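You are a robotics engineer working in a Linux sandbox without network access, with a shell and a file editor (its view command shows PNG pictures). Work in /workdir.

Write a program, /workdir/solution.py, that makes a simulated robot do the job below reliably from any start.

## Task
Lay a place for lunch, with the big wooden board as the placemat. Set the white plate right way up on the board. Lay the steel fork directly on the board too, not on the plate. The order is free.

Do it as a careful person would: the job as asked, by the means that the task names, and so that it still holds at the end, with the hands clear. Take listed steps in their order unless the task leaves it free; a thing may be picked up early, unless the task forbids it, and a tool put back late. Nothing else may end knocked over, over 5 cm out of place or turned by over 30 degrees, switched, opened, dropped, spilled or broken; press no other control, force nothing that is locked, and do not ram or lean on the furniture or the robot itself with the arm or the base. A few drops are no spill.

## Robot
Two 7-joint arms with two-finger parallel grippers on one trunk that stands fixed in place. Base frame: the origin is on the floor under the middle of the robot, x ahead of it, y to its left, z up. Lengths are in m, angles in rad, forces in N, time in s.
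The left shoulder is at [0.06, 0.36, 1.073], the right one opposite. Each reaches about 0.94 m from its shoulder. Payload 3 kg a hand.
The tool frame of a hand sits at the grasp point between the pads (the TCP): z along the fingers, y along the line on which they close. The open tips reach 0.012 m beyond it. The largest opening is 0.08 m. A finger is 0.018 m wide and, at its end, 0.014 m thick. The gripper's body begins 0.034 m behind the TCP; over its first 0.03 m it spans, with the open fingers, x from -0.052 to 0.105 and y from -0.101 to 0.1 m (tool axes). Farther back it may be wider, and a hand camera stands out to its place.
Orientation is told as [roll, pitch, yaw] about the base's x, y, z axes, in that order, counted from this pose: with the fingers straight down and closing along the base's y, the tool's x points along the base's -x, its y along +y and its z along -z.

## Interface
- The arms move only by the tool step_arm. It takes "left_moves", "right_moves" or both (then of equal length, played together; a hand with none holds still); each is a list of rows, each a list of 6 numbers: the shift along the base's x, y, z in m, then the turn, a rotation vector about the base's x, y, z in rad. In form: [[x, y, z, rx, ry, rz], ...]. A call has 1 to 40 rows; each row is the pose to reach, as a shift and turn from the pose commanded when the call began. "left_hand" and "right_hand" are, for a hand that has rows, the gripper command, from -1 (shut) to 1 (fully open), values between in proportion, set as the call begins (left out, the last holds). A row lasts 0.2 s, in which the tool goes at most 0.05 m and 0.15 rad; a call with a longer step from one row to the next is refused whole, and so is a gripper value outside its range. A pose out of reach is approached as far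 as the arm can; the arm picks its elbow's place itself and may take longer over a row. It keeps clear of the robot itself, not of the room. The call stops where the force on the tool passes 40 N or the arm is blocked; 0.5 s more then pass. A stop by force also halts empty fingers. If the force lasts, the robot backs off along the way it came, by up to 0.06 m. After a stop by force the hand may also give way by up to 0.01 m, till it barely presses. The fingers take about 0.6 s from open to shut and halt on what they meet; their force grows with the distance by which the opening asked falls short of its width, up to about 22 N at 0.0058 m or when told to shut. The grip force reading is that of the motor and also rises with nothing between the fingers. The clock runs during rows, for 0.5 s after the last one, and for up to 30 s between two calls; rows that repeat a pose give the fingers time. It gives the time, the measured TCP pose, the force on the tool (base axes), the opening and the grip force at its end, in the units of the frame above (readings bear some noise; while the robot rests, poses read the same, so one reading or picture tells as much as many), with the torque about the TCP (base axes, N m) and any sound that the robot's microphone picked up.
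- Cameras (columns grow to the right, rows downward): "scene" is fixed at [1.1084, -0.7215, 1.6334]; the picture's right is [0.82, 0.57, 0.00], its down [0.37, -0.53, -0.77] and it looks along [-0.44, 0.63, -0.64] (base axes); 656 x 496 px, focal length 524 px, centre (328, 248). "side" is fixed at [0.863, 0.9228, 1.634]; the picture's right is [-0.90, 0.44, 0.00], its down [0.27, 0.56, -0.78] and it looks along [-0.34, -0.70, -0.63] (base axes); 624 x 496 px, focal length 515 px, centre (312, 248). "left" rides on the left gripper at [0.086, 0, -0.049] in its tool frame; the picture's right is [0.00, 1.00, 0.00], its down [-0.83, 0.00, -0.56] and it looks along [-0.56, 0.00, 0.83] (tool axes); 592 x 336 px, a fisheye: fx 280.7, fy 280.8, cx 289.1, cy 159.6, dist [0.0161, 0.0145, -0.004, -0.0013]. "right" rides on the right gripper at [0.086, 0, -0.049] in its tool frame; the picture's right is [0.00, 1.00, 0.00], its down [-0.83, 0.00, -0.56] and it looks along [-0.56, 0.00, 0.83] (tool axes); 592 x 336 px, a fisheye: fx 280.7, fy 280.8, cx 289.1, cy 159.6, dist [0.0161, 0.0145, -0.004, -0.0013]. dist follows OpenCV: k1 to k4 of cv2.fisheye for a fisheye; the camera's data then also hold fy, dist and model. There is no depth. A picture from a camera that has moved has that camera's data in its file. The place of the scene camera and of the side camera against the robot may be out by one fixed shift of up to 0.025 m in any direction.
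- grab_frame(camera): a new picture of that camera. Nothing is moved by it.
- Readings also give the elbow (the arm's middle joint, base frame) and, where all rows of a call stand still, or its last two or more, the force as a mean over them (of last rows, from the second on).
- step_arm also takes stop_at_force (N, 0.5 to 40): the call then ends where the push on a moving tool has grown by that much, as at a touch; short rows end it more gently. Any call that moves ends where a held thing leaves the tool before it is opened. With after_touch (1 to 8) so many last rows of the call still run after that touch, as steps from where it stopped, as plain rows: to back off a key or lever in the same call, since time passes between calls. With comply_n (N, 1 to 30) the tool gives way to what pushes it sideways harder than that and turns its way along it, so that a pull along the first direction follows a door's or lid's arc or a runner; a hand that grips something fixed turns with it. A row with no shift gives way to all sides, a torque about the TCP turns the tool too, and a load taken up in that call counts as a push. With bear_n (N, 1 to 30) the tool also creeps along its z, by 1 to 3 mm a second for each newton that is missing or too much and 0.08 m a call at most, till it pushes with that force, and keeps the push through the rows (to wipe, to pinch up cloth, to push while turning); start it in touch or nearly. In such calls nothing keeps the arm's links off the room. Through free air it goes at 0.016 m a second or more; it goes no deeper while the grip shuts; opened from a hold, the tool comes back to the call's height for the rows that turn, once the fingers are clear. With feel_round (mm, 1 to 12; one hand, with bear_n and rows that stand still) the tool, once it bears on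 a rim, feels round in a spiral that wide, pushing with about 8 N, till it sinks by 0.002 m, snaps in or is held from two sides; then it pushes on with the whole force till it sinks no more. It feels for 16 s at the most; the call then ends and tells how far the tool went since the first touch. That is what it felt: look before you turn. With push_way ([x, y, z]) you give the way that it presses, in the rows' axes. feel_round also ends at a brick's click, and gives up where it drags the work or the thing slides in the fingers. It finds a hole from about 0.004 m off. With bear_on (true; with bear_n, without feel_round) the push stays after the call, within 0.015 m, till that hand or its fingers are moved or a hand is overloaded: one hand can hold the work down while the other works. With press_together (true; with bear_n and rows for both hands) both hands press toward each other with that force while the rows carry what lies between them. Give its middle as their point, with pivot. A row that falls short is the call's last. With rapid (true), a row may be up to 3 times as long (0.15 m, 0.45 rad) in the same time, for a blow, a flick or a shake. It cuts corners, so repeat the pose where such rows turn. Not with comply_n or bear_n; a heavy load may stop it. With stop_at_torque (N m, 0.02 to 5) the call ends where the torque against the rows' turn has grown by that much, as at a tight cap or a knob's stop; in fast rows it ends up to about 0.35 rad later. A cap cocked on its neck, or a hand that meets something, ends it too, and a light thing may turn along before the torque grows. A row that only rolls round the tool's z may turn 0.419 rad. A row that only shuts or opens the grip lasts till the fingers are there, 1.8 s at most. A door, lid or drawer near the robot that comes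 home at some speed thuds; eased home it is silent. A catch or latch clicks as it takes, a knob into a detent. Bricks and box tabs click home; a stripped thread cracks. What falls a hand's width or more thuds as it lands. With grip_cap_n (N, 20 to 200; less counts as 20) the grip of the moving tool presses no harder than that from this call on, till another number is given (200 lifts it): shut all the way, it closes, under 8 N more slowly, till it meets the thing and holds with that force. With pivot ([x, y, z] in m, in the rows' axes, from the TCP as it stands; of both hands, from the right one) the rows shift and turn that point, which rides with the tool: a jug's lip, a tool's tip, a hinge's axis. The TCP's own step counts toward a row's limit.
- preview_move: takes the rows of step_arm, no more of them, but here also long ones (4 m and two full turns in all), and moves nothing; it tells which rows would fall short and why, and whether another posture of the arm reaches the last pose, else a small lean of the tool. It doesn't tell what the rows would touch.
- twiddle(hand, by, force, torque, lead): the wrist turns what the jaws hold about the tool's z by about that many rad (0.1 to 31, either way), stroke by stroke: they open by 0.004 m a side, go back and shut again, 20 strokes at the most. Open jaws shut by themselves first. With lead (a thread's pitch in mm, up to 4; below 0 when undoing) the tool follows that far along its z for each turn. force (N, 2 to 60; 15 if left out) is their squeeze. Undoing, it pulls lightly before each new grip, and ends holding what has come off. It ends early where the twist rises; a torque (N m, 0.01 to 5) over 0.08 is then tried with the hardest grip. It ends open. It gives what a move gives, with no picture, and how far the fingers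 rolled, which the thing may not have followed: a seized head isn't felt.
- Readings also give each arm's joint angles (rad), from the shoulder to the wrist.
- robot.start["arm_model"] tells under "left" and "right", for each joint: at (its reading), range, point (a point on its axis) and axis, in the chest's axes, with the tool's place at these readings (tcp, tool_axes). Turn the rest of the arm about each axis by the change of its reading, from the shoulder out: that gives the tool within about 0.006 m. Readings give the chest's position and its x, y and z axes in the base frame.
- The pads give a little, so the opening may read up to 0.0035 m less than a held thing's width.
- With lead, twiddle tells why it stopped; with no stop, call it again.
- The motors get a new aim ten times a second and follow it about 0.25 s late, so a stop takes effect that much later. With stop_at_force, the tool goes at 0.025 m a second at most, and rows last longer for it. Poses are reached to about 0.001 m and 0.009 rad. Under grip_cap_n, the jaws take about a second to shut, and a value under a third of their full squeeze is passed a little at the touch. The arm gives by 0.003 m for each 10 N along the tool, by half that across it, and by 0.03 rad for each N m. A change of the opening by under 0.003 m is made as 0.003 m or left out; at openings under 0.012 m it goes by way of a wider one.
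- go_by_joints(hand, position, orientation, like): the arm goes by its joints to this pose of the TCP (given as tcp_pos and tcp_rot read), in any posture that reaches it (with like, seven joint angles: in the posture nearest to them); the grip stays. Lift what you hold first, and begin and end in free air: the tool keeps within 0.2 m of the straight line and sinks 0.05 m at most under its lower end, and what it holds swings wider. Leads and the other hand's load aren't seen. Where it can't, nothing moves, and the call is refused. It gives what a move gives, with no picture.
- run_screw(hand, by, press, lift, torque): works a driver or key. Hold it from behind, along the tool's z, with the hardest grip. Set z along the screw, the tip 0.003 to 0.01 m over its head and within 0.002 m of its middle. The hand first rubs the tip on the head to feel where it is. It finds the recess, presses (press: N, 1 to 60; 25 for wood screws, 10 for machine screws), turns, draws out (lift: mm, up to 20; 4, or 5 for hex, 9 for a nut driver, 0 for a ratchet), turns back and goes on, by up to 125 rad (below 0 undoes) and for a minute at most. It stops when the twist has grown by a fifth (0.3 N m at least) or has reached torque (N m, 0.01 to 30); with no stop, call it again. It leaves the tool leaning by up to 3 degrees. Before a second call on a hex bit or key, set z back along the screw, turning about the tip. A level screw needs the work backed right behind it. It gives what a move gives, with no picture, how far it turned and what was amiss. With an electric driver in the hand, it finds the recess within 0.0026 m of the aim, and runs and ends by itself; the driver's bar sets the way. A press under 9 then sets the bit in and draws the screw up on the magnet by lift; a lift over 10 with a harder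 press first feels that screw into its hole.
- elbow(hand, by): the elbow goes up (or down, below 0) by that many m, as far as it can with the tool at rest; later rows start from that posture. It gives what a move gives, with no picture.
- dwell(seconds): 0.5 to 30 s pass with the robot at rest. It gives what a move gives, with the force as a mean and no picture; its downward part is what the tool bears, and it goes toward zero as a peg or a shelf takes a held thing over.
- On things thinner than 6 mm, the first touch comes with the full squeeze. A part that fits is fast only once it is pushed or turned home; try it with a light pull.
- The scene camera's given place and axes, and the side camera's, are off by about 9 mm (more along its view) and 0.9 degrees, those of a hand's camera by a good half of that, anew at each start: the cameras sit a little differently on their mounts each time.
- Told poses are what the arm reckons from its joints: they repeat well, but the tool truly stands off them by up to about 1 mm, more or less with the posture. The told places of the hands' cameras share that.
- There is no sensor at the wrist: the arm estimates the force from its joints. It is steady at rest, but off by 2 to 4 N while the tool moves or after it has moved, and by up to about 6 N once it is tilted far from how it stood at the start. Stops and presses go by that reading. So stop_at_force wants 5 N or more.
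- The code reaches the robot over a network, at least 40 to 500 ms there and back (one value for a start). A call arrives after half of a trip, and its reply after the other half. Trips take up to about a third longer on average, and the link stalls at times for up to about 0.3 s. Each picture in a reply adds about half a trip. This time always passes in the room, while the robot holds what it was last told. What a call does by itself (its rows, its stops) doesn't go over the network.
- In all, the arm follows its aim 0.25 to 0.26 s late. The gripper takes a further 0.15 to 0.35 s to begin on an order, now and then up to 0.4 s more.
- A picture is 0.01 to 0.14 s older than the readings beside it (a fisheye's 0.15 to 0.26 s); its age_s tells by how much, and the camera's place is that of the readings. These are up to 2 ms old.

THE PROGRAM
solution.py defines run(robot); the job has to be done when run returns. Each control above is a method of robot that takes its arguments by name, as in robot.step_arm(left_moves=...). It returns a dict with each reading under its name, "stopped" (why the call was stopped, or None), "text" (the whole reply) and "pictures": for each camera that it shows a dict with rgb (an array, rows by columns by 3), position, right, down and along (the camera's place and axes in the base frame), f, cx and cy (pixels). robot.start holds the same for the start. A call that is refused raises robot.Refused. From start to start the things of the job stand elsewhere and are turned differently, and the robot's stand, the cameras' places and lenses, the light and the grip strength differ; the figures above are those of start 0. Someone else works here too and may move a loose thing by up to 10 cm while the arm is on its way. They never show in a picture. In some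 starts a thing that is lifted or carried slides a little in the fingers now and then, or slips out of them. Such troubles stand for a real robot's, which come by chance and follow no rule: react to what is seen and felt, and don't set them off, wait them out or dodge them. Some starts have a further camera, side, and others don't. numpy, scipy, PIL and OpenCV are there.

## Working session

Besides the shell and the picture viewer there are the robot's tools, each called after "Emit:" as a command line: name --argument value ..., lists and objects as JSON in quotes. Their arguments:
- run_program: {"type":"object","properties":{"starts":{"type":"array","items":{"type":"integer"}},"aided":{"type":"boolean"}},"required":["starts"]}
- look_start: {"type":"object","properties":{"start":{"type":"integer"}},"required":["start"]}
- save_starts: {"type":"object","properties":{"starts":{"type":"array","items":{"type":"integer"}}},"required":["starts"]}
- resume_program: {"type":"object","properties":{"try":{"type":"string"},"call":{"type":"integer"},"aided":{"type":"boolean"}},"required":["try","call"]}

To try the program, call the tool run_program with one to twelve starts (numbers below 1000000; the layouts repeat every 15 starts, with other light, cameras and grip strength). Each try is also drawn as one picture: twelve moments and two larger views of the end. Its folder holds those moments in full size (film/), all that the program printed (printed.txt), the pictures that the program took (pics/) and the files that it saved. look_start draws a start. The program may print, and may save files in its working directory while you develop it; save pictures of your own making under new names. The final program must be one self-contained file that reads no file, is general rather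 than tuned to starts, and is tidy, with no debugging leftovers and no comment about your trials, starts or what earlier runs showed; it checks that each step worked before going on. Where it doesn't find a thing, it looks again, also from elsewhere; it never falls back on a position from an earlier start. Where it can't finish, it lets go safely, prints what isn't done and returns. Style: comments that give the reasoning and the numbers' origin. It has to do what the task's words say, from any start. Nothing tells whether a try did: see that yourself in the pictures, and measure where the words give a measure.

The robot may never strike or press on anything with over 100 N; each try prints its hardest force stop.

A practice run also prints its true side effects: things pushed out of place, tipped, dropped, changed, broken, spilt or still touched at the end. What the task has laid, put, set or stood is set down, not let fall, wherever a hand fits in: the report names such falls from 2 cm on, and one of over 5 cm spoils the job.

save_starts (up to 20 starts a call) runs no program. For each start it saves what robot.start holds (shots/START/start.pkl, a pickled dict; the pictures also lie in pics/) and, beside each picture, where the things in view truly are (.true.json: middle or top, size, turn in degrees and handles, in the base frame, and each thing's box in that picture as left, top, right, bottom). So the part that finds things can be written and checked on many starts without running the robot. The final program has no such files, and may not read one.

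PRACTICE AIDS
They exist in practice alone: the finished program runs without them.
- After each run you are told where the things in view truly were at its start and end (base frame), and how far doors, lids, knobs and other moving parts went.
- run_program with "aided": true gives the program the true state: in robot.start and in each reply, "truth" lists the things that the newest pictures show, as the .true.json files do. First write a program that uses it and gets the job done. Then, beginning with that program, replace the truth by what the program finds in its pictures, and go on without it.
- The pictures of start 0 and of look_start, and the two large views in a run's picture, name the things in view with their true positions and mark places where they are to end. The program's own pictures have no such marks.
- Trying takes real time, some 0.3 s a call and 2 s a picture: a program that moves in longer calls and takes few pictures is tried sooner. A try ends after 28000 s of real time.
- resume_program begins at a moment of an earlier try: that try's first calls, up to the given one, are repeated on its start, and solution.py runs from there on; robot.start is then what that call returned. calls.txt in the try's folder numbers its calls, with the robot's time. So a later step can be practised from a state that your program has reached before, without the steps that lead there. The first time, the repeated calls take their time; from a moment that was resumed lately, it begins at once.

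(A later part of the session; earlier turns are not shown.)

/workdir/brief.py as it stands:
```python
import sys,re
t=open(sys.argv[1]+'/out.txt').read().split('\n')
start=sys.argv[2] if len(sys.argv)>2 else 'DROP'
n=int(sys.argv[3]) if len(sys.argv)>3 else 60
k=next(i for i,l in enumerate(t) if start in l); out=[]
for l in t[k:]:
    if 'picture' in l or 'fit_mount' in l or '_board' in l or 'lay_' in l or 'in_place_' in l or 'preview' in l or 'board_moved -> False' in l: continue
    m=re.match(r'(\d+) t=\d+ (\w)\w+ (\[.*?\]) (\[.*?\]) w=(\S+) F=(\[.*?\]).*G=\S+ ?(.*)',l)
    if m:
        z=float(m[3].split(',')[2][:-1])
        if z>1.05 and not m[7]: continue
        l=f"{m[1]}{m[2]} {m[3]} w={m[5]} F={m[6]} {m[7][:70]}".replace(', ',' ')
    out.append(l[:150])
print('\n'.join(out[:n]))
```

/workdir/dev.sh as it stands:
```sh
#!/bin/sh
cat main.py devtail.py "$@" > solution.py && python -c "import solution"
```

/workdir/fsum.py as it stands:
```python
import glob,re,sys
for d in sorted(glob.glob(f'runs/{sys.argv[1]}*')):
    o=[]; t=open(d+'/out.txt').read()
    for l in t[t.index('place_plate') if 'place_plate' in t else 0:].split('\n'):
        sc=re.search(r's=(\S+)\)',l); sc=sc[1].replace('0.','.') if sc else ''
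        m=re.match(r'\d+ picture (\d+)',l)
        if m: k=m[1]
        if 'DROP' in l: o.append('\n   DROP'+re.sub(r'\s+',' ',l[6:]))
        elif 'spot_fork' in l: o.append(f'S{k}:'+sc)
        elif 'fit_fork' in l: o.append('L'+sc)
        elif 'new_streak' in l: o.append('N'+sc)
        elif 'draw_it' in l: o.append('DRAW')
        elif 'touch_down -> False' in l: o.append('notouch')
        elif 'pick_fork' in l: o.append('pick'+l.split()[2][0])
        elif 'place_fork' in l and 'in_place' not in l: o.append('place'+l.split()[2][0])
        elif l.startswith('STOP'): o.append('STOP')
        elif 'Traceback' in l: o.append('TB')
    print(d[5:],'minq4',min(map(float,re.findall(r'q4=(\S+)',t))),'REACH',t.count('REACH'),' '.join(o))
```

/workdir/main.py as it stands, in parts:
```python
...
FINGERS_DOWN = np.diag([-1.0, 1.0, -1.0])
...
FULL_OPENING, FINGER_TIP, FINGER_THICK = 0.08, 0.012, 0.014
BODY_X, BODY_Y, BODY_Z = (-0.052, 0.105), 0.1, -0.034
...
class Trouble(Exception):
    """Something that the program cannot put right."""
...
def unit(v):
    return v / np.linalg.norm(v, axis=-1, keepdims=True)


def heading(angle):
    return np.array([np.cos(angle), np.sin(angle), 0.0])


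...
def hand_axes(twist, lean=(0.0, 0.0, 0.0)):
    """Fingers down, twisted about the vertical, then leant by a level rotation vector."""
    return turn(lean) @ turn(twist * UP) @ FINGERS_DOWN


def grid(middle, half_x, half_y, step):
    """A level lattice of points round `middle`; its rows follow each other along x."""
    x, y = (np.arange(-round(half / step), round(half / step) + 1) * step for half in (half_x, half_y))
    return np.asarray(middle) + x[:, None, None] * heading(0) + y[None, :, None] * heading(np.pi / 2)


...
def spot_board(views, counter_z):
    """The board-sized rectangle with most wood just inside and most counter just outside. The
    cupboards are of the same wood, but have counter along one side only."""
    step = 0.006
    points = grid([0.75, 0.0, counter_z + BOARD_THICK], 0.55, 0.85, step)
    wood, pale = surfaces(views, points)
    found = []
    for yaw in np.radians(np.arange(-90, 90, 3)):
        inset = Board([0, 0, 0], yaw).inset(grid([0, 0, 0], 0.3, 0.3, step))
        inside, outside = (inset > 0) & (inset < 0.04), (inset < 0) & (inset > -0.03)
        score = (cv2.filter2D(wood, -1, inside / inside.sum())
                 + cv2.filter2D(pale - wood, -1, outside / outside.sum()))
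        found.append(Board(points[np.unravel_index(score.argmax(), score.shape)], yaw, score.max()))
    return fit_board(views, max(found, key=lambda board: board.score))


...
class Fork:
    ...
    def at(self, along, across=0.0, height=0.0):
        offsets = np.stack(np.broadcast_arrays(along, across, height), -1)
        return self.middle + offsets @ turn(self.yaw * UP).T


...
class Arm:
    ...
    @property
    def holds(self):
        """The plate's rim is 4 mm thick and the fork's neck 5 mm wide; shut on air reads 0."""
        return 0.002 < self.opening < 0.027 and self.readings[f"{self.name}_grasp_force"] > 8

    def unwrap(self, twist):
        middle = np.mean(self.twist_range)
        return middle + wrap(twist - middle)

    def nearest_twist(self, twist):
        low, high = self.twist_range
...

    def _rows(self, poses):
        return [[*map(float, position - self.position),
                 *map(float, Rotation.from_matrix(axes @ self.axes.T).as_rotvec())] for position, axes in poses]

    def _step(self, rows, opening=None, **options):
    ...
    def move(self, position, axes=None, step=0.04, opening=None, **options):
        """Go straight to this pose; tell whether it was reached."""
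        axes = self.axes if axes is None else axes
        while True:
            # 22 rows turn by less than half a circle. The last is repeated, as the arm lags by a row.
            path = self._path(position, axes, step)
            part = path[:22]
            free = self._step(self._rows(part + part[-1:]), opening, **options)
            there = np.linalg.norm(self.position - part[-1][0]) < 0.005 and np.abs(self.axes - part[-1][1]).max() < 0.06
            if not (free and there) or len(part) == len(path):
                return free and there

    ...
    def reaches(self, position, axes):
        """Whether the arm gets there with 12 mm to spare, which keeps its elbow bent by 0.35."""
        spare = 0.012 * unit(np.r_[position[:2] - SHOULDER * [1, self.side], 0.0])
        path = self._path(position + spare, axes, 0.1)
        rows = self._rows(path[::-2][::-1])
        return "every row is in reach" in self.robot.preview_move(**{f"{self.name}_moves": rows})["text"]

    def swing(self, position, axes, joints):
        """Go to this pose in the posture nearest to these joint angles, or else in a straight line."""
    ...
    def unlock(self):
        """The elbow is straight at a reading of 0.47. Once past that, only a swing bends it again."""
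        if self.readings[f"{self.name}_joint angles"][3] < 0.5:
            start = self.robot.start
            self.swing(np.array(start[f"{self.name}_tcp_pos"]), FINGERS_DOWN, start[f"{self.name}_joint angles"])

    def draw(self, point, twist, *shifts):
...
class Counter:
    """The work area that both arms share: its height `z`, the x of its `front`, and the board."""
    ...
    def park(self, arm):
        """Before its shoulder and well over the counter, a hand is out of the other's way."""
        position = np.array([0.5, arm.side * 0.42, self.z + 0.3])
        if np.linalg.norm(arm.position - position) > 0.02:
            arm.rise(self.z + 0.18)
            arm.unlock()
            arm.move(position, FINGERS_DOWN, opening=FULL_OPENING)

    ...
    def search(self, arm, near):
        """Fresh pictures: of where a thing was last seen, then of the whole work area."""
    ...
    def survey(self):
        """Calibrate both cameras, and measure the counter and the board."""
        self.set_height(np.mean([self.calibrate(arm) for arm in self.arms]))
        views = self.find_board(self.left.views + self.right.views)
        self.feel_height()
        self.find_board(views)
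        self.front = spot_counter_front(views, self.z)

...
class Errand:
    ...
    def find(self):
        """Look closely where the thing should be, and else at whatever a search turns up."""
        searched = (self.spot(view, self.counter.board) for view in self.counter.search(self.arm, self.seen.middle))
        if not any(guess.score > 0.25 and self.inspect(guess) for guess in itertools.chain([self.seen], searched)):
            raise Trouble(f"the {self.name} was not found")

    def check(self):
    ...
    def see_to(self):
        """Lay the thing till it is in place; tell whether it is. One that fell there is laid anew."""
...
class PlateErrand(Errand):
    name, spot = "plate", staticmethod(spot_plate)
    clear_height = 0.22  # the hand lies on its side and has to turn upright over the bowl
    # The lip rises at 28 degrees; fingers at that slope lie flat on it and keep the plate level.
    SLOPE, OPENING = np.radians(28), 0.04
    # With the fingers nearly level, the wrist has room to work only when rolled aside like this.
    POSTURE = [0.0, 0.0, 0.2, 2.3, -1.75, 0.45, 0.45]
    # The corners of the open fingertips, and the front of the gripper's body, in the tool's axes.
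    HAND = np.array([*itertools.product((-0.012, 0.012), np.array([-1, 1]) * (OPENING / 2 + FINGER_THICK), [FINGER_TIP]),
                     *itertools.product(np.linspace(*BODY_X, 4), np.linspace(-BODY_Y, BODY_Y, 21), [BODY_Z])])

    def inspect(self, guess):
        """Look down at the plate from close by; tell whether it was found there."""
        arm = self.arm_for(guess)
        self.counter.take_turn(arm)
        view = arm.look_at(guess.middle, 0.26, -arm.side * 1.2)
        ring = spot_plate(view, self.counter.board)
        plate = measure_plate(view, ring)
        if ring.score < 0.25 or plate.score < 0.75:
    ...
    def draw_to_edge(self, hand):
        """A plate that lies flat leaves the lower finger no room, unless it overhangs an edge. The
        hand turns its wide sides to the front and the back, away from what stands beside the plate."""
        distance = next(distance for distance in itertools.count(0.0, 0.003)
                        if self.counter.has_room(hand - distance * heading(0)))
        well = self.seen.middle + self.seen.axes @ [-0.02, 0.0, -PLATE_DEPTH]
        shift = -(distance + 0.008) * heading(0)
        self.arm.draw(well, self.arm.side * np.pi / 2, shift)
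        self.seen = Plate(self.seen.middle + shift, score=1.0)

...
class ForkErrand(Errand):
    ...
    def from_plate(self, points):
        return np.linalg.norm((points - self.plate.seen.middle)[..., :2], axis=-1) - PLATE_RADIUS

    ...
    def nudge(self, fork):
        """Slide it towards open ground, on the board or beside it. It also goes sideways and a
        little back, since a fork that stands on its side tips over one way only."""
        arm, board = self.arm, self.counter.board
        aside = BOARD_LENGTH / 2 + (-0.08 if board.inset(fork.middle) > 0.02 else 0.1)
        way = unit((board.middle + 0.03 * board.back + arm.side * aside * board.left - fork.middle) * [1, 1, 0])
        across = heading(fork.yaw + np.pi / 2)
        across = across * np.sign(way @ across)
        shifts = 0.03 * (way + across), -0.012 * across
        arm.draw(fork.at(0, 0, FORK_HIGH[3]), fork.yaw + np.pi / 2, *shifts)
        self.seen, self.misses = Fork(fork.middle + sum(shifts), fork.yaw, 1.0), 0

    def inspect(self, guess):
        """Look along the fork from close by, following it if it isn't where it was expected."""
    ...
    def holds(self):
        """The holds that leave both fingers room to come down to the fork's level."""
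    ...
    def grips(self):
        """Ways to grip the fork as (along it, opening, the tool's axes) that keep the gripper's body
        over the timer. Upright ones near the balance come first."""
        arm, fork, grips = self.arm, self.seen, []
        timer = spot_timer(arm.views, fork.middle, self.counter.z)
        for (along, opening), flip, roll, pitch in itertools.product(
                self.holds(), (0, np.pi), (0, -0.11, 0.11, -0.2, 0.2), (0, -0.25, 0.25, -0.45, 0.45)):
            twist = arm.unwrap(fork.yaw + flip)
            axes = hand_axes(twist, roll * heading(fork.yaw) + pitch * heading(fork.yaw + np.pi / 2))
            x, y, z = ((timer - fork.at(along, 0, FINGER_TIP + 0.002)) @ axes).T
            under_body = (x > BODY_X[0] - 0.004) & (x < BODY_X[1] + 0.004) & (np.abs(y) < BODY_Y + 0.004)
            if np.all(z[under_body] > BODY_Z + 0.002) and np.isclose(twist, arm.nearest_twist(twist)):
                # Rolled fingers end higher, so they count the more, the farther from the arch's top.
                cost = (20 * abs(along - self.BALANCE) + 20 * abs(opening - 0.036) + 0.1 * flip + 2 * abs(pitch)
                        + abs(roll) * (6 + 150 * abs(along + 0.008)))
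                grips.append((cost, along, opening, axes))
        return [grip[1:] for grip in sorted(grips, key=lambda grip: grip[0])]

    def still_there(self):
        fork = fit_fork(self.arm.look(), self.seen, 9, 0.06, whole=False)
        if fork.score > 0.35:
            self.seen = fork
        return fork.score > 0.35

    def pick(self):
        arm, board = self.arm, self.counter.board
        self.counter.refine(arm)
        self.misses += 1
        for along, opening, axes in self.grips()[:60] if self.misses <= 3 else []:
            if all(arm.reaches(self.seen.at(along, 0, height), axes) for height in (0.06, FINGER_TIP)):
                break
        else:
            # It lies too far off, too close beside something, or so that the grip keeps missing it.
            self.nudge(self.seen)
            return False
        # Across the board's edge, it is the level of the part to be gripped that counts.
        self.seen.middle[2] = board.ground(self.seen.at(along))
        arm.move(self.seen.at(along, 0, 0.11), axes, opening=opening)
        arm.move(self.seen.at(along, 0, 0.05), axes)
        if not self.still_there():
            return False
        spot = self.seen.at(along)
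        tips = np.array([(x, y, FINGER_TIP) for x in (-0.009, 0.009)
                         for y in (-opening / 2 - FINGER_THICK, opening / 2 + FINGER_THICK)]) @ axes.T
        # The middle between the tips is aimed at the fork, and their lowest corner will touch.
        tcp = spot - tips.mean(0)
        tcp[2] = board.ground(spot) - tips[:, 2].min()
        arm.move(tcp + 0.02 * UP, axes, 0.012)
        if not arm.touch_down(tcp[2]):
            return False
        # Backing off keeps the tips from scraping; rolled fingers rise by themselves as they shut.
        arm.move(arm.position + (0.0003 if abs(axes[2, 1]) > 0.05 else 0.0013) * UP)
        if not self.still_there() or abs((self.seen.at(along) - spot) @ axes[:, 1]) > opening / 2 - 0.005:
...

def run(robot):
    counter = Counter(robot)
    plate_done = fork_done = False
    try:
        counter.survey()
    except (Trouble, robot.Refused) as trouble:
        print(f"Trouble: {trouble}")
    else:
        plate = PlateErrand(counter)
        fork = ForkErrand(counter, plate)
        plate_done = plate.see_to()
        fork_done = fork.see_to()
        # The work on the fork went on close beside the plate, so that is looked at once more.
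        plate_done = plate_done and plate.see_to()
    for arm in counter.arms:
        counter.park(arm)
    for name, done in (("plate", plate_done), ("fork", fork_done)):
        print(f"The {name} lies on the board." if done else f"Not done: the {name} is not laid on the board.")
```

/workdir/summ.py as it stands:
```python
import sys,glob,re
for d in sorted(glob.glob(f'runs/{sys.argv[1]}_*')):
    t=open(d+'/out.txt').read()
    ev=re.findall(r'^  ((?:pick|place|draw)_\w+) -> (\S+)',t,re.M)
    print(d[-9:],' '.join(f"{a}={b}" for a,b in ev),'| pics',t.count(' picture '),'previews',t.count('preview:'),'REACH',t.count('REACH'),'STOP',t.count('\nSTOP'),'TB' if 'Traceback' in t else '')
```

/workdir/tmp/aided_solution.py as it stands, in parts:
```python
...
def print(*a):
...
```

```bash
cd /workdir && grep -h "spot_board" runs/01[4-9]*/out.txt | grep -o "s=[0-9.]*" | sort | sed -n '1p;$p'; grep -h "spot_board" runs/013*/out.txt | grep -o "s=[0-9.]*" | sort | uniq | head -12 | paste -sd' '; grep -h "spot_new" runs/01[7-9]*/out.txt | grep -o "s=[0-9.]*" | sort | paste -sd' '; python - <<'E'
s=open('main.py').read()
def rep(old,new):
    global s
    assert s.count(old)==1,(s.count(old),old)
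    s=s.replace(old,new)
rep('''    def _rows(self, poses):
        return [[*map(float, position - self.position),
                 *map(float, Rotation.from_matrix(axes @ self.axes.T).as_rotvec())] for position, axes in poses]
''','''    def _rows(self, poses):
        return [np.r_[position - self.position, Rotation.from_matrix(axes @ self.axes.T).as_rotvec()].tolist()
                for position, axes in poses]
''')
rep('''            there = np.linalg.norm(self.position - part[-1][0]) < 0.005 and np.abs(self.axes - part[-1][1]).max() < 0.06
''','''            there = (np.linalg.norm(self.position - part[-1][0]) < 0.005
                     and np.abs(self.axes - part[-1][1]).max() < 0.06)
''')
rep('''            start = self.robot.start
            self.swing(np.array(start[f"{self.name}_tcp_pos"]), FINGERS_DOWN, start[f"{self.name}_joint angles"])
''','''            position, joints = (self.robot.start[f"{self.name}_{key}"] for key in ("tcp_pos", "joint angles"))
            self.swing(np.array(position), FINGERS_DOWN, joints)
''')
rep('''        searched = (self.spot(view, self.counter.board) for view in self.counter.search(self.arm, self.seen.middle))
        if not any(guess.score > 0.25 and self.inspect(guess) for guess in itertools.chain([self.seen], searched)):
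            raise Trouble(f"the {self.name} was not found")
''','''        views = self.counter.search(self.arm, self.seen.middle)
        guesses = itertools.chain([self.seen], (self.spot(view, self.counter.board) for view in views))
        if not any(guess.score > 0.25 and self.inspect(guess) for guess in guesses):
            raise Trouble(f"the {self.name} was not found")
''')
rep('''    HAND = np.array([*itertools.product((-0.012, 0.012), np.array([-1, 1]) * (OPENING / 2 + FINGER_THICK), [FINGER_TIP]),
                     *itertools.product(np.linspace(*BODY_X, 4), np.linspace(-BODY_Y, BODY_Y, 21), [BODY_Z])])
''','''    HAND = np.vstack([finger_tips(OPENING), *itertools.product(
        np.linspace(*BODY_X, 4), np.linspace(-BODY_Y, BODY_Y, 21), [BODY_Z])])
''')
rep('''def grid(middle, half_x, half_y, step):''','''def finger_tips(opening):
    """The outer corners of the fingertips, which are 18 mm wide, in the tool's axes."""
    outer = opening / 2 + FINGER_THICK
    return np.array([(x, y, FINGER_TIP) for x in (-0.009, 0.009) for y in (-outer, outer)])


def grid(middle, half_x, half_y, step):''')
rep('''        tips = np.array([(x, y, FINGER_TIP) for x in (-0.009, 0.009)
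                         for y in (-opening / 2 - FINGER_THICK, opening / 2 + FINGER_THICK)]) @ axes.T
''','''        tips = finger_tips(opening) @ axes.T
''')
rep('''        """A plate that lies flat leaves the lower finger no room, unless it overhangs an edge. The
        hand turns its wide sides to the front and the back, away from what stands beside the plate."""
''','''        """A plate that lies flat leaves the lower finger no room, unless it overhangs an edge. The
        hand turns its wide sides to the front and the back, away from what stands beside it."""
''') if False else None
rep('''        way = unit((board.middle + 0.03 * board.back + arm.side * aside * board.left - fork.middle) * [1, 1, 0])
''','''        open_ground = board.middle + 0.03 * board.back + arm.side * aside * board.left
        way = unit((open_ground - fork.middle) * [1, 1, 0])
''')
rep('''    def holds(self):
        """The holds that leave both fingers room to come down to the fork's level."""
        fork, board = self.seen, self.counter.board
        for along, opening in self.HOLDS:
            spot, reach = fork.at(along), opening / 2 + FINGER_THICK + 0.002
            fingers = fork.at(along + np.array([[-0.011], [0.011]]), [-reach, reach])
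            if board.ground(fingers).max() < board.ground(spot) + 0.002 and self.from_plate(fingers).min() > 0:
                yield along, opening
''','''    def free_holds(self):
        """The holds that leave both fingers room, by 2 mm all round, to come down to the fork."""
        fork, ground = self.seen, self.counter.board.ground
        for along, opening in self.HOLDS:
            x, y, _ = finger_tips(opening).T
            tips = fork.at(along + x + 0.002 * np.sign(x), y + 0.002 * np.sign(y))
            if ground(tips).max() < ground(fork.at(along)) + 0.002 and self.from_plate(tips).min() > 0:
                yield along, opening
''')
rep('self.holds(), (0, np.pi)','self.free_holds(), (0, np.pi)')
rep('''                cost = (20 * abs(along - self.BALANCE) + 20 * abs(opening - 0.036) + 0.1 * flip + 2 * abs(pitch)
                        + abs(roll) * (6 + 150 * abs(along + 0.008)))
''','''                cost = (20 * abs(along - self.BALANCE) + 20 * abs(opening - 0.036) + 0.1 * flip
                        + 2 * abs(pitch) + abs(roll) * (6 + 150 * abs(along + 0.008)))
''')
rep('''    def still_there(self):
        fork =''','''    def reachable_grip(self):
        """The best of the first sixty grips that the arm can come down to, or None."""
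        for along, opening, axes in self.grips()[:60]:
            if all(self.arm.reaches(self.seen.at(along, 0, height), axes) for height in (0.06, FINGER_TIP)):
                return along, opening, axes
        return None

    def still_there(self):
        """Whether a look from over the fork shows it where it should be; if so, measure it anew."""
        fork =''')
rep('''        self.misses += 1
        for along, opening, axes in self.grips()[:60] if self.misses <= 3 else []:
            if all(arm.reaches(self.seen.at(along, 0, height), axes) for height in (0.06, FINGER_TIP)):
                break
        else:
            # It lies too far off, too close beside something, or so that the grip keeps missing it.
            self.nudge(self.seen)
            return False
''','''        grip = self.reachable_grip() if self.misses < 3 else None
        if grip is None:
            # It lies too far off, too close beside something, or so that the grip keeps missing it.
            self.nudge(self.seen)
            return False
        along, opening, axes = grip
        self.misses += 1
''')
old=s[s.index('def run(robot):'):]
rep(old,'''def run(robot):
    counter = Counter(robot)
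    done = {"plate": False, "fork": False}
    try:
        counter.survey()
    except (Trouble, robot.Refused) as trouble:
        print(f"Trouble: {trouble}")
    else:
        # The plate goes first, as its hand needs more room. The second round only looks, unless
        # something has been disturbed meanwhile.
        plate = PlateErrand(counter)
        for errand in (plate, ForkErrand(counter, plate)) * 2:
            done[errand.name] = errand.see_to()
    for arm in counter.arms:
        counter.park(arm)
    for name, laid in done.items():
        print(f"The {name} lies on the board." if laid else f"Not done: the {name} is not laid on the board.")
''')
rep('''    """The board-sized rectangle with most wood just inside and most counter just outside. The
    cupboards are of the same wood, but have counter along one side only."""''','''    """The board-sized rectangle with most wood just inside and most counter just outside, for a
    score of 2 at most. The cupboards are of the same wood, but have counter along one side only."""''')
open('main.py','w').write(s)
E
awk 'length>110{print FILENAME":"NR": "length": "$0}' main.py; ./dev.sh; python - <<'E'
import ast
t=ast.parse(open('/workdir/main.py').read())
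names=[n.id for n in ast.walk(t) if isinstance(n,ast.Name) and isinstance(n.ctx,ast.Load)]+[n.attr for n in ast.walk(t) if isinstance(n,ast.Attribute) and isinstance(n.ctx,ast.Load)]
defs=[n.name for n in ast.walk(t) if isinstance(n,(ast.FunctionDef,ast.ClassDef))]+[n.id for n in ast.walk(t) if isinstance(n,ast.Name) and isinstance(n.ctx,ast.Store)]+[n.attr for n in ast.walk(t) if isinstance(n,ast.Attribute) and isinstance(n.ctx,ast.Store)]
print(sorted(set(defs)-set(names)))
E
```

```text
s=1.25
s=1.56
s=0.00 s=0.55 s=0.61 s=0.74 s=0.75 s=0.77 s=0.79 s=0.82 s=0.83 s=0.84 s=0.86 s=0.87
s=0.36 s=0.37 s=0.47 s=0.47 s=0.48 s=0.50 s=0.54 s=0.55 s=0.57 s=0.60 s=0.63
main.py:910: 111:         level = hand_axes(yaw - self.arm.side * np.pi / 2, (self.SLOPE - np.pi / 2) * heading(yaw + np.pi / 2))
['_', 'run']
```

```bash
cd /workdir && python - <<'E'
s=open('main.py').read()
old='''        level = hand_axes(yaw - self.arm.side * np.pi / 2, (self.SLOPE - np.pi / 2) * heading(yaw + np.pi / 2))
'''
new='''        lean = (self.SLOPE - np.pi / 2) * heading(yaw + np.pi / 2)
        level = hand_axes(yaw - self.arm.side * np.pi / 2, lean)
'''
assert old in s
open('main.py','w').write(s.replace(old,new))
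E
./dev.sh
```

```text
(no output)
```

Emit:
run_program --starts '[271,272,273,274,275,276,277,278,279,280,281,282]'

```text
start 271: the program ran to its end; ended at 229 s after 118 calls; force stops 0; side effects: none; picture: runs/020_start271/film.png
truly, at the start (base frame, m): side plate middle [0.72, 0.3, 0.982], turned -180.0 degrees; large chopping board middle [0.67, -0.135, 0.919], turned -90.0 degrees; fork middle [0.774, -0.525, 0.921], turned -64.0 degrees
truly, at the end (base frame, m): side plate middle [0.64, -0.102, 0.938], turned 169.0 degrees; large chopping board middle [0.67, -0.135, 0.919], turned -90.0 degrees; fork middle [0.665, -0.281, 0.939], turned 1.0 degrees; cereal bowl middle [0.72, 0.3, 0.944], turned 180.0 degrees
truly, parts that move: toaster browning dial turns from 0 (shut) to 250 (open) degrees: 100 at the start, 100 to 100 on the way, 100 at the end; toaster cancel button slides from 0 (shut) to 2 (open) mm: -0 at the start, -0 to -0 on the way, -0 at the end; toaster lever slides from 0 (shut) to 76 (open) mm: -0 at the start, -0 to -0 on the way, -0 at the end; dial turns from 0 (shut) to 355 (open) degrees: 0 at the start, 0 to 0 on the way, 0 at the end; shallow drawer slides from 0 (shut) to 370 (open) mm: 0 at the start, 0 to 0 on the way, 0 at the end
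The plate lies on the board.
The fork lies on the board.

start 272: the program ran to its end; ended at 200 s after 105 calls; force stops 0; side effects: none; picture: runs/020_start272/film.png
truly, at the start (base frame, m): side plate middle [0.77, 0.35, 0.982], turned -180.0 degrees; large chopping board middle [0.72, -0.085, 0.919], turned -90.0 degrees; fork middle [0.834, -0.53, 0.921], turned -65.0 degrees; cereal bowl middle [0.77, 0.35, 0.944], turned -180.0 degrees
truly, at the end (base frame, m): side plate middle [0.691, -0.054, 0.938], turned 164.0 degrees; large chopping board middle [0.72, -0.085, 0.919], turned -90.0 degrees; fork middle [0.72, -0.23, 0.939], turned -1.0 degrees; cereal bowl middle [0.77, 0.35, 0.944], turned 180.0 degrees
truly, parts that move: toaster browning dial turns from 0 (shut) to 250 (open) degrees: 100 at the start, 100 to 100 on the way, 100 at the end; toaster cancel button slides from 0 (shut) to 2 (open) mm: -0 at the start, -0 to -0 on the way, -0 at the end; toaster lever slides from 0 (shut) to 76 (open) mm: -0 at the start, -0 to -0 on the way, -0 at the end; dial turns from 0 (shut) to 355 (open) degrees: 0 at the start, 0 to 0 on the way, 0 at the end; shallow drawer slides from 0 (shut) to 370 (open) mm: 0 at the start, 0 to 0 on the way, 0 at the end
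The plate lies on the board.
The fork lies on the board.

start 273: the program ran to its end; ended at 174 s after 106 calls; force stops 0; side effects: none; picture: runs/020_start273/film.png
truly, at the start (base frame, m): side plate middle [0.77, 0.35, 0.982], turned -180.0 degrees; large chopping board middle [0.72, -0.085, 0.919], turned -90.0 degrees; fork middle [0.688, -0.533, 0.921], turned 61.0 degrees; cereal bowl middle [0.77, 0.35, 0.944], turned -180.0 degrees; shallow drawer middle [0.841, 0.085, 0.775], slid to 0.0 (shut 0.0, open 0.37)
truly, at the end (base frame, m): side plate middle [0.691, -0.054, 0.938], turned 164.0 degrees; large chopping board middle [0.72, -0.085, 0.919], turned -90.0 degrees; fork middle [0.715, -0.233, 0.939], turned -2.0 degrees; cereal bowl middle [0.77, 0.35, 0.944], turned -180.0 degrees
truly, parts that move: shallow drawer slides from 0 (shut) to 370 (open) mm: 0 at the start, 0 to 0 on the way, 0 at the end; toaster browning dial turns from 0 (shut) to 250 (open) degrees: 100 at the start, 100 to 100 on the way, 100 at the end; toaster cancel button slides from 0 (shut) to 2 (open) mm: -0 at the start, -0 to -0 on the way, -0 at the end; toaster lever slides from 0 (shut) to 76 (open) mm: -0 at the start, -0 to -0 on the way, -0 at the end; dial turns from 0 (shut) to 355 (open) degrees: 0 at the start, 0 to 0 on the way, 0 at the end; food cupboard door turns from 0 (shut) to 98 (open) degrees: 0 at the start, 0 to 0 on the way, 0 at the end
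The plate lies on the board.
The fork lies on the board.

start 274: the program ran to its end; ended at 179 s after 105 calls; force stops 0; side effects: none; picture: runs/020_start274/film.png
truly, at the start (base frame, m): side plate middle [0.77, 0.35, 0.982], turned -180.0 degrees; large chopping board middle [0.72, -0.085, 0.919], turned -90.0 degrees; fork middle [0.755, -0.504, 0.921], turned 113.0 degrees; cereal bowl middle [0.77, 0.35, 0.944], turned -180.0 degrees; dial middle [0.95, -0.45, 0.958], turned to 0.0 degrees (shut 0.0, open 355.0); kitchen timer middle [0.95, -0.45, 0.927], turned -90.0 degrees
truly, at the end (base frame, m): side plate middle [0.69, -0.055, 0.938], turned 164.0 degrees; large chopping board middle [0.72, -0.085, 0.919], turned -90.0 degrees; fork middle [0.717, -0.231, 0.939], turned -1.0 degrees; cereal bowl middle [0.77, 0.35, 0.944], turned 180.0 degrees
truly, parts that move: dial turns from 0 (shut) to 355 (open) degrees: 0 at the start, 0 to 0 on the way, 0 at the end; toaster browning dial turns from 0 (shut) to 250 (open) degrees: 100 at the start, 100 to 100 on the way, 100 at the end; toaster cancel button slides from 0 (shut) to 2 (open) mm: -0 at the start, -0 to -0 on the way, -0 at the end; toaster lever slides from 0 (shut) to 76 (open) mm: -0 at the start, -0 to -0 on the way, -0 at the end; shallow drawer slides from 0 (shut) to 370 (open) mm: 0 at the start, 0 to 0 on the way, 0 at the end
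The plate lies on the board.
The fork lies on the board.

start 275: the program ran to its end; ended at 209 s after 128 calls; force stops 0; side effects: none; picture: runs/020_start275/film.png
truly, at the start (base frame, m): side plate middle [0.72, 0.4, 0.982], turned 180.0 degrees; large chopping board middle [0.67, -0.035, 0.919], turned -90.0 degrees; fork middle [0.65, -0.467, 0.921], turned 138.0 degrees; cereal bowl middle [0.72, 0.4, 0.944], turned 180.0 degrees; dial middle [0.9, -0.4, 0.958], turned to 0.0 degrees (shut 0.0, open 355.0); kitchen timer middle [0.9, -0.4, 0.927], turned -90.0 degrees
truly, at the end (base frame, m): side plate middle [0.64, -0.005, 0.938], turned 159.0 degrees; large chopping board middle [0.67, -0.035, 0.919], turned -90.0 degrees; fork middle [0.662, -0.183, 0.939], turned -1.0 degrees; cereal bowl middle [0.72, 0.4, 0.944], turned -180.0 degrees
truly, parts that move: dial turns from 0 (shut) to 355 (open) degrees: 0 at the start, 0 to 0 on the way, 0 at the end; toaster browning dial turns from 0 (shut) to 250 (open) degrees: 100 at the start, 100 to 100 on the way, 100 at the end; kettle switch turns from 0 (shut) to 14 (open) degrees: 0 at the start, 0 to 0 on the way, 0 at the end; kettle lid turns from 0 (shut) to 82 (open) degrees: -0 at the start, -0 to -0 on the way, -0 at the end; toaster cancel button slides from 0 (shut) to 2 (open) mm: -0 at the start, -0 to -0 on the way, -0 at the end; toaster lever slides from 0 (shut) to 76 (open) mm: -0 at the start, -0 to -0 on the way, -0 at the end; shallow drawer slides from 0 (shut) to 370 (open) mm: 0 at the start, 0 to 0 on the way, 0 at the end; food cupboard door turns from 0 (shut) to 98 (open) degrees: 0 at the start, 0 to 0 on the way, 0 at the end
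The plate lies on the board.
The fork lies on the board.

start 276: the program ran to its end; ended at 194 s after 127 calls; force stops 0; side effects: none; picture: runs/020_start276/film.png
truly, at the start (base frame, m): side plate middle [0.77, 0.35, 0.982], turned -180.0 degrees; large chopping board middle [0.72, -0.085, 0.919], turned -90.0 degrees; fork middle [0.829, -0.563, 0.921], turned 0.0 degrees; cereal bowl middle [0.77, 0.35, 0.944], turned -180.0 degrees; dial middle [0.95, -0.45, 0.958], turned to 0.0 degrees (shut 0.0, open 355.0)
truly, at the end (base frame, m): side plate middle [0.692, -0.049, 0.938], turned 166.0 degrees; large chopping board middle [0.72, -0.085, 0.919], turned -90.0 degrees; fork middle [0.723, -0.231, 0.939], turned 0.0 degrees; cereal bowl middle [0.77, 0.35, 0.944], turned -180.0 degrees
truly, parts that move: dial turns from 0 (shut) to 355 (open) degrees: 0 at the start, 0 to 0 on the way, 0 at the end; toaster browning dial turns from 0 (shut) to 250 (open) degrees: 100 at the start, 100 to 100 on the way, 100 at the end; toaster cancel button slides from 0 (shut) to 2 (open) mm: -0 at the start, -0 to -0 on the way, -0 at the end; toaster lever slides from 0 (shut) to 76 (open) mm: -0 at the start, -0 to -0 on the way, -0 at the end; shallow drawer slides from 0 (shut) to 370 (open) mm: 0 at the start, 0 to 0 on the way, 0 at the end
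The plate lies on the board.
The fork lies on the board.

start 277: the program ran to its end; ended at 173 s after 106 calls; force stops 0; side effects: none; picture: runs/020_start277/film.png
truly, at the start (base frame, m): side plate middle [0.72, 0.35, 0.982], turned -180.0 degrees; large chopping board middle [0.67, -0.085, 0.919], turned -90.0 degrees; fork middle [0.751, -0.53, 0.921], turned 125.0 degrees; cereal bowl middle [0.72, 0.35, 0.944], turned -180.0 degrees; dial middle [0.9, -0.45, 0.958], turned to 0.0 degrees (shut 0.0, open 355.0); kitchen timer middle [0.9, -0.45, 0.927], turned -90.0 degrees; shallow drawer middle [0.791, 0.085, 0.775], slid to 0.0 (shut 0.0, open 0.37)
truly, at the end (base frame, m): side plate middle [0.64, -0.054, 0.938], turned 164.0 degrees; large chopping board middle [0.67, -0.085, 0.919], turned -90.0 degrees; fork middle [0.665, -0.232, 0.939], turned 1.0 degrees; cereal bowl middle [0.72, 0.35, 0.944], turned -180.0 degrees
truly, parts that move: dial turns from 0 (shut) to 355 (open) degrees: 0 at the start, 0 to 0 on the way, 0 at the end; shallow drawer slides from 0 (shut) to 370 (open) mm: 0 at the start, 0 to 0 on the way, 0 at the end; toaster browning dial turns from 0 (shut) to 250 (open) degrees: 100 at the start, 100 to 100 on the way, 100 at the end; toaster cancel button slides from 0 (shut) to 2 (open) mm: -0 at the start, -0 to -0 on the way, -0 at the end; toaster lever slides from 0 (shut) to 76 (open) mm: -0 at the start, -0 to -0 on the way, -0 at the end
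The plate lies on the board.
The fork lies on the board.

start 278: the program ran to its end; ended at 232 s after 108 calls; force stops 0; side effects: none; picture: runs/020_start278/film.png
truly, at the start (base frame, m): side plate middle [0.77, 0.4, 0.982], turned 180.0 degrees; large chopping board middle [0.72, -0.035, 0.919], turned -90.0 degrees; fork middle [0.84, -0.374, 0.921], turned -125.0 degrees; cereal bowl middle [0.77, 0.4, 0.944], turned 180.0 degrees
truly, at the end (base frame, m): side plate middle [0.69, -0.005, 0.938], turned 159.0 degrees; large chopping board middle [0.72, -0.035, 0.919], turned -90.0 degrees; fork middle [0.724, -0.184, 0.939], turned -1.0 degrees; cereal bowl middle [0.77, 0.4, 0.944], turned 180.0 degrees
truly, parts that move: shallow drawer slides from 0 (shut) to 370 (open) mm: 0 at the start, 0 to 0 on the way, 0 at the end; toaster browning dial turns from 0 (shut) to 250 (open) degrees: 100 at the start, 100 to 100 on the way, 100 at the end; toaster cancel button slides from 0 (shut) to 2 (open) mm: -0 at the start, -0 to -0 on the way, -0 at the end; toaster lever slides from 0 (shut) to 76 (open) mm: -0 at the start, -0 to -0 on the way, -0 at the end; dial turns from 0 (shut) to 355 (open) degrees: 0 at the start, 0 to 0 on the way, 0 at the end
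The plate lies on the board.
The fork lies on the board.

start 279: the program ran to its end; ended at 178 s after 107 calls; force stops 0; side effects: none; picture: runs/020_start279/film.png
truly, at the start (base frame, m): side plate middle [0.82, 0.35, 0.982], turned -180.0 degrees; large chopping board middle [0.77, -0.085, 0.919], turned -90.0 degrees; fork middle [0.781, -0.505, 0.921], turned 143.0 degrees; cereal bowl middle [0.82, 0.35, 0.944], turned -180.0 degrees
truly, at the end (base frame, m): side plate middle [0.74, -0.054, 0.938], turned 164.0 degrees; large chopping board middle [0.77, -0.085, 0.919], turned -90.0 degrees; fork middle [0.765, -0.233, 0.939], turned 0.0 degrees; cereal bowl middle [0.82, 0.35, 0.944], turned 180.0 degrees
truly, parts that move: toaster browning dial turns from 0 (shut) to 250 (open) degrees: 100 at the start, 100 to 100 on the way, 100 at the end; toaster cancel button slides from 0 (shut) to 2 (open) mm: -0 at the start, -0 to -0 on the way, -0 at the end; dial turns from 0 (shut) to 355 (open) degrees: 0 at the start, 0 to 0 on the way, 0 at the end; shallow drawer slides from 0 (shut) to 370 (open) mm: 0 at the start, 0 to 0 on the way, 0 at the end
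The plate lies on the board.
The fork lies on the board.

start 280: the program ran to its end; ended at 198 s after 118 calls; force stops 0; side effects: none; picture: runs/020_start280/film.png
truly, at the start (base frame, m): side plate middle [0.77, 0.4, 0.982], turned 180.0 degrees; large chopping board middle [0.72, -0.035, 0.919], turned -90.0 degrees; fork middle [0.776, -0.392, 0.921], turned -1.0 degrees; cereal bowl middle [0.77, 0.4, 0.944], turned 180.0 degrees; dial middle [0.95, -0.4, 0.958], turned to 0.0 degrees (shut 0.0, open 355.0)
truly, at the end (base frame, m): side plate middle [0.692, -0.003, 0.938], turned 160.0 degrees; large chopping board middle [0.72, -0.035, 0.919], turned -90.0 degrees; fork middle [0.712, -0.182, 0.939], turned -1.0 degrees; cereal bowl middle [0.77, 0.4, 0.944], turned 180.0 degrees
truly, parts that move: dial turns from 0 (shut) to 355 (open) degrees: 0 at the start, 0 to 0 on the way, 0 at the end; toaster browning dial turns from 0 (shut) to 250 (open) degrees: 100 at the start, 100 to 100 on the way, 100 at the end; toaster cancel button slides from 0 (shut) to 2 (open) mm: -0 at the start, -0 to -0 on the way, -0 at the end; toaster lever slides from 0 (shut) to 76 (open) mm: -0 at the start, -0 to -0 on the way, -0 at the end; shallow drawer slides from 0 (shut) to 370 (open) mm: 0 at the start, 0 to 0 on the way, 0 at the end; food cupboard door turns from 0 (shut) to 98 (open) degrees: 0 at the start, 0 to 0 on the way, 0 at the end
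The plate lies on the board.
The fork lies on the board.

start 281: the program ran to its end; ended at 253 s after 139 calls; force stops 0; side effects: none; picture: runs/020_start281/film.png
truly, at the start (base frame, m): side plate middle [0.77, 0.4, 0.982], turned 180.0 degrees; large chopping board middle [0.72, -0.035, 0.919], turned -90.0 degrees; fork middle [0.763, -0.508, 0.921], turned -46.0 degrees; cereal bowl middle [0.77, 0.4, 0.944], turned 180.0 degrees
truly, at the end (base frame, m): side plate middle [0.696, -0.003, 0.938], turned 157.0 degrees; large chopping board middle [0.72, -0.035, 0.919], turned -90.0 degrees; fork middle [0.718, -0.182, 0.939], turned 0.0 degrees; cereal bowl middle [0.77, 0.4, 0.944], turned -180.0 degrees
truly, parts that move: shallow drawer slides from 0 (shut) to 370 (open) mm: 0 at the start, 0 to 0 on the way, 0 at the end; toaster browning dial turns from 0 (shut) to 250 (open) degrees: 100 at the start, 100 to 100 on the way, 100 at the end; toaster cancel button slides from 0 (shut) to 2 (open) mm: -0 at the start, -0 to -0 on the way, -0 at the end; dial turns from 0 (shut) to 355 (open) degrees: 0 at the start, 0 to 0 on the way, 0 at the end; food cupboard door turns from 0 (shut) to 98 (open) degrees: 0 at the start, 0 to 0 on the way, 0 at the end
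The plate lies on the board.
The fork lies on the board.

start 282: the program ran to its end; ended at 243 s after 140 calls; force stops 0; side effects: none; picture: runs/020_start282/film.png
truly, at the start (base frame, m): side plate middle [0.77, 0.35, 0.982], turned -180.0 degrees; large chopping board middle [0.72, -0.085, 0.919], turned -90.0 degrees; fork middle [0.779, -0.52, 0.921], turned -114.0 degrees; cereal bowl middle [0.77, 0.35, 0.944], turned -180.0 degrees
truly, at the end (base frame, m): side plate middle [0.69, -0.052, 0.938], turned 166.0 degrees; large chopping board middle [0.72, -0.085, 0.919], turned -90.0 degrees; fork middle [0.721, -0.232, 0.939], turned 2.0 degrees; cereal bowl middle [0.77, 0.351, 0.944], turned 177.0 degrees
truly, parts that move: toaster browning dial turns from 0 (shut) to 250 (open) degrees: 100 at the start, 100 to 100 on the way, 100 at the end; toaster cancel button slides from 0 (shut) to 2 (open) mm: -0 at the start, -0 to -0 on the way, -0 at the end; toaster lever slides from 0 (shut) to 76 (open) mm: -0 at the start, -0 to -0 on the way, -0 at the end; dial turns from 0 (shut) to 355 (open) degrees: 0 at the start, 0 to 0 on the way, 0 at the end; shallow drawer slides from 0 (shut) to 370 (open) mm: 0 at the start, 0 to 0 on the way, 0 at the end; kettle switch turns from 0 (shut) to 14 (open) degrees: 0 at the start, 0 to 0 on the way, 0 at the end; tea drawer slides from 0 (shut) to 370 (open) mm: 0 at the start, 0 to 0 on the way, 0 at the end; food cupboard door turns from 0 (shut) to 98 (open) degrees: 0 at the start, 0 to 0 on the way, 0 at the end
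The plate lies on the board.
The fork lies on the board.
```

```bash
cd /workdir && python fsum.py 020; python summ.py 020 | grep -v "^_start[0-9]* pick_plate=True place_plate=True pick_fork"; grep -h "spot_board" runs/020*/out.txt | grep -o "s=[0-9.]*" | sort | sed -n '1p;$p'; for d in runs/020*; do grep -E "spot_plate|spot_fork" $d/out.txt | head -4 | grep -o "s=[0-9.]*" | paste -sd' '; done
```

```text
020_start271 minq4 1.073 REACH 0 S10:.73 L.00 pickF S12:.61 L.79 L.68 pickT placeT S15:.59 S17:.59
020_start272 minq4 0.841 REACH 0 S10:.72 L.78 L.66 pickT placeT S13:.61 S15:.61
020_start273 minq4 1.063 REACH 0 S10:.67 L.61 L.64 pickT placeT S13:.69 S15:.73
020_start274 minq4 1.082 REACH 0 S10:.76 L.75 L.66 pickT placeT S13:.70 S15:.64
020_start275 minq4 1.079 REACH 0 S10:.47 L.69 L.68 pickT STOP placeF S15:.60 L.74 L.61 pickT placeT S18:.69 S20:.61
020_start276 minq4 0.977 REACH 0 S10:.70 L.72 L.48 pickT STOP placeF S15:.68 L.74 L.52 pickT placeT S18:.64 S20:.67
020_start277 minq4 1.073 REACH 0 S10:.70 L.73 L.69 pickT placeT S13:.57 S15:.60
020_start278 minq4 0.852 REACH 0 S10:.56 L.66 L.58 pickT placeT S13:.59 S15:.57
020_start279 minq4 0.819 REACH 0 S10:.72 L.73 L.65 pickT placeT S13:.67 S15:.68
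020_start280 minq4 1.08 REACH 0 S10:.76 L-.01 pickF S12:.64 L.78 L.60 pickT placeT S15:.66 S17:.72
020_start281 minq4 1.086 REACH 0 S10:.73 L.03 pickF S12:.68 L.75 L.71 pickT STOP placeF S17:.72 L.74 L.70 pickT placeT S20:.62 S22:.58
020_start282 minq4 1.072 REACH 0 STOP DRAW S16:.66 L.79 L.66 pickT placeT S19:.68 S21:.73
_start282 pick_plate=True place_plate=False draw_it=None pick_plate=False pick_plate=True place_plate=True pick_fork=True place_fork=True | pics 22 previews 3 REACH 0 STOP 1 
s=1.31
s=1.45
s=0.40 s=0.08 s=0.19 s=0.63
s=0.59 s=0.07 s=0.21 s=0.77
s=0.63 s=0.09 s=0.21 s=0.51
s=0.64 s=0.10 s=0.23 s=0.73
s=0.62 s=0.09 s=0.21 s=0.73
s=0.58 s=0.09 s=0.26 s=0.58
s=0.52 s=0.09 s=0.23 s=0.67
s=0.75 s=0.10 s=0.18 s=0.59
s=0.52 s=0.09 s=0.32 s=0.61
s=0.71 s=0.10 s=0.24 s=0.59
s=0.64 s=0.08 s=0.20 s=0.60
s=0.62 s=0.08 s=0.20 s=0.65
```

```bash
cd /workdir && cp main.py tmp/main_v6.py && python brief.py runs/020_start282 pick_plate 40 | cut -c1-130
```

```text
  pick_plate -> True 
49l [0.6845 0.3253 1.0456] w=0.005 F=[1.7 -1.9 -3.1] 
50l [0.6463 0.1555 1.0469] w=0.0 F=[1.2 -1.4 1.7] stopped in row 10 (left hand): the held thing left the tool; the comma
STOP clock: 86.2; left_tcp_pos: [0.6463, 0.1555, 1.0469]; left_tcp_rot: [1.085, 0.0, -1.55]; left_wrist_force: [1.2, -1.4, 1.7]; l
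  place_plate -> False 
  spot_plate -> Plate([0.7346 0.1528 0.9455] [0. 0.] s=0.70) 
  measure_plate -> Plate([0.7324 0.1687 0.9428] [-0.265 -0.007] s=1.00) 
60l [0.7125 0.1651 1.0215] w=0.0 F=[1.6 0.0 -1.3] 
61l [0.7124 0.1648 0.9659] w=0.0 F=[2.0 0.6 -0.1] 
62l [0.7122 0.165 0.9426] w=0.0 F=[2.0 1.5 0.0] stopped in row 10 (left hand): the force on the tool changed
  touch_down -> True due 0.9411 at 0.9426
63l [0.6913 0.1655 0.9425] w=0.0 F=[2.5 3.7 6.7] 
  draw_it -> None 
  pick_plate -> False 
  spot_plate -> Plate([0.7123 0.1532 0.9455] [0. 0.] s=0.74) 
  measure_plate -> Plate([0.7115 0.1699 0.9425] [-0.265 -0.004] s=1.00) 
  fit_plate -> Plate([0.7113 0.1695 0.9423] [-0.26  -0.005] s=0.99) 
  fit_plate -> Plate([0.7108 0.1696 0.9427] [-0.254 -0.   ] s=0.97) 
74l [0.5822 0.1712 1.0116] w=0.0405 F=[3.6 -2.0 0.1] 
  fit_plate -> Plate([0.7113 0.1695 0.9423] [-0.259 -0.004] s=0.97) 
  fit_plate -> Plate([0.7119 0.1685 0.942 ] [-0.259 -0.008] s=0.93) 
77l [0.5815 0.1711 0.9569] w=0.0405 F=[3.1 -1.5 0.7] 
78l [0.6212 0.1668 0.9356] w=0.0405 F=[2.0 -0.3 0.7] 
79l [0.6216 0.1668 0.9366] w=0.005 F=[2.8 0.0 3.6] 
  pick_plate -> True 
80l [0.6207 0.1674 1.0017] w=0.0045 F=[4.0 -1.1 -2.9] 
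81l [0.6046 -0.0231 1.0019] w=0.0045 F=[2.7 -2.2 -3.6] 
82l [0.6015 -0.0532 1.0025] w=0.0045 F=[1.0 -1.1 -2.7] 
83l [0.6016 -0.0545 0.9754] w=0.0045 F=[2.9 -1.3 -2.8] 
84l [0.601 -0.0547 0.9485] w=0.0043 F=[3.3 -0.8 1.5] stopped in row 11 (left hand): the force on the tool changed
  touch_down -> True due 0.9533 at 0.9485
85l [0.6033 -0.0546 0.9534] w=0.016 F=[4.4 -0.5 1.0] 
86l [0.6033 -0.0546 0.9535] w=0.016 F=[4.4 -0.6 1.0] 
87l [0.5436 -0.0546 0.9532] w=0.0163 F=[4.3 -1.8 -1.2] 
  place_plate -> True 
  spot_plate -> Plate([ 0.6933 -0.0586  0.9375] [0. 0.] s=0.84) 
  measure_plate -> Plate([ 0.6905 -0.0508  0.9484] [-0.015 -0.003] s=1.00) 
  spot_fork -> Fork([ 0.7797 -0.5189  0.9105] -1.975 s=0.66) 
  spot_timer -> array(199, 3) 
101r [0.7905 -0.4936 1.0214] w=0.036 F=[-1.2 -0.7 0.9] 
```

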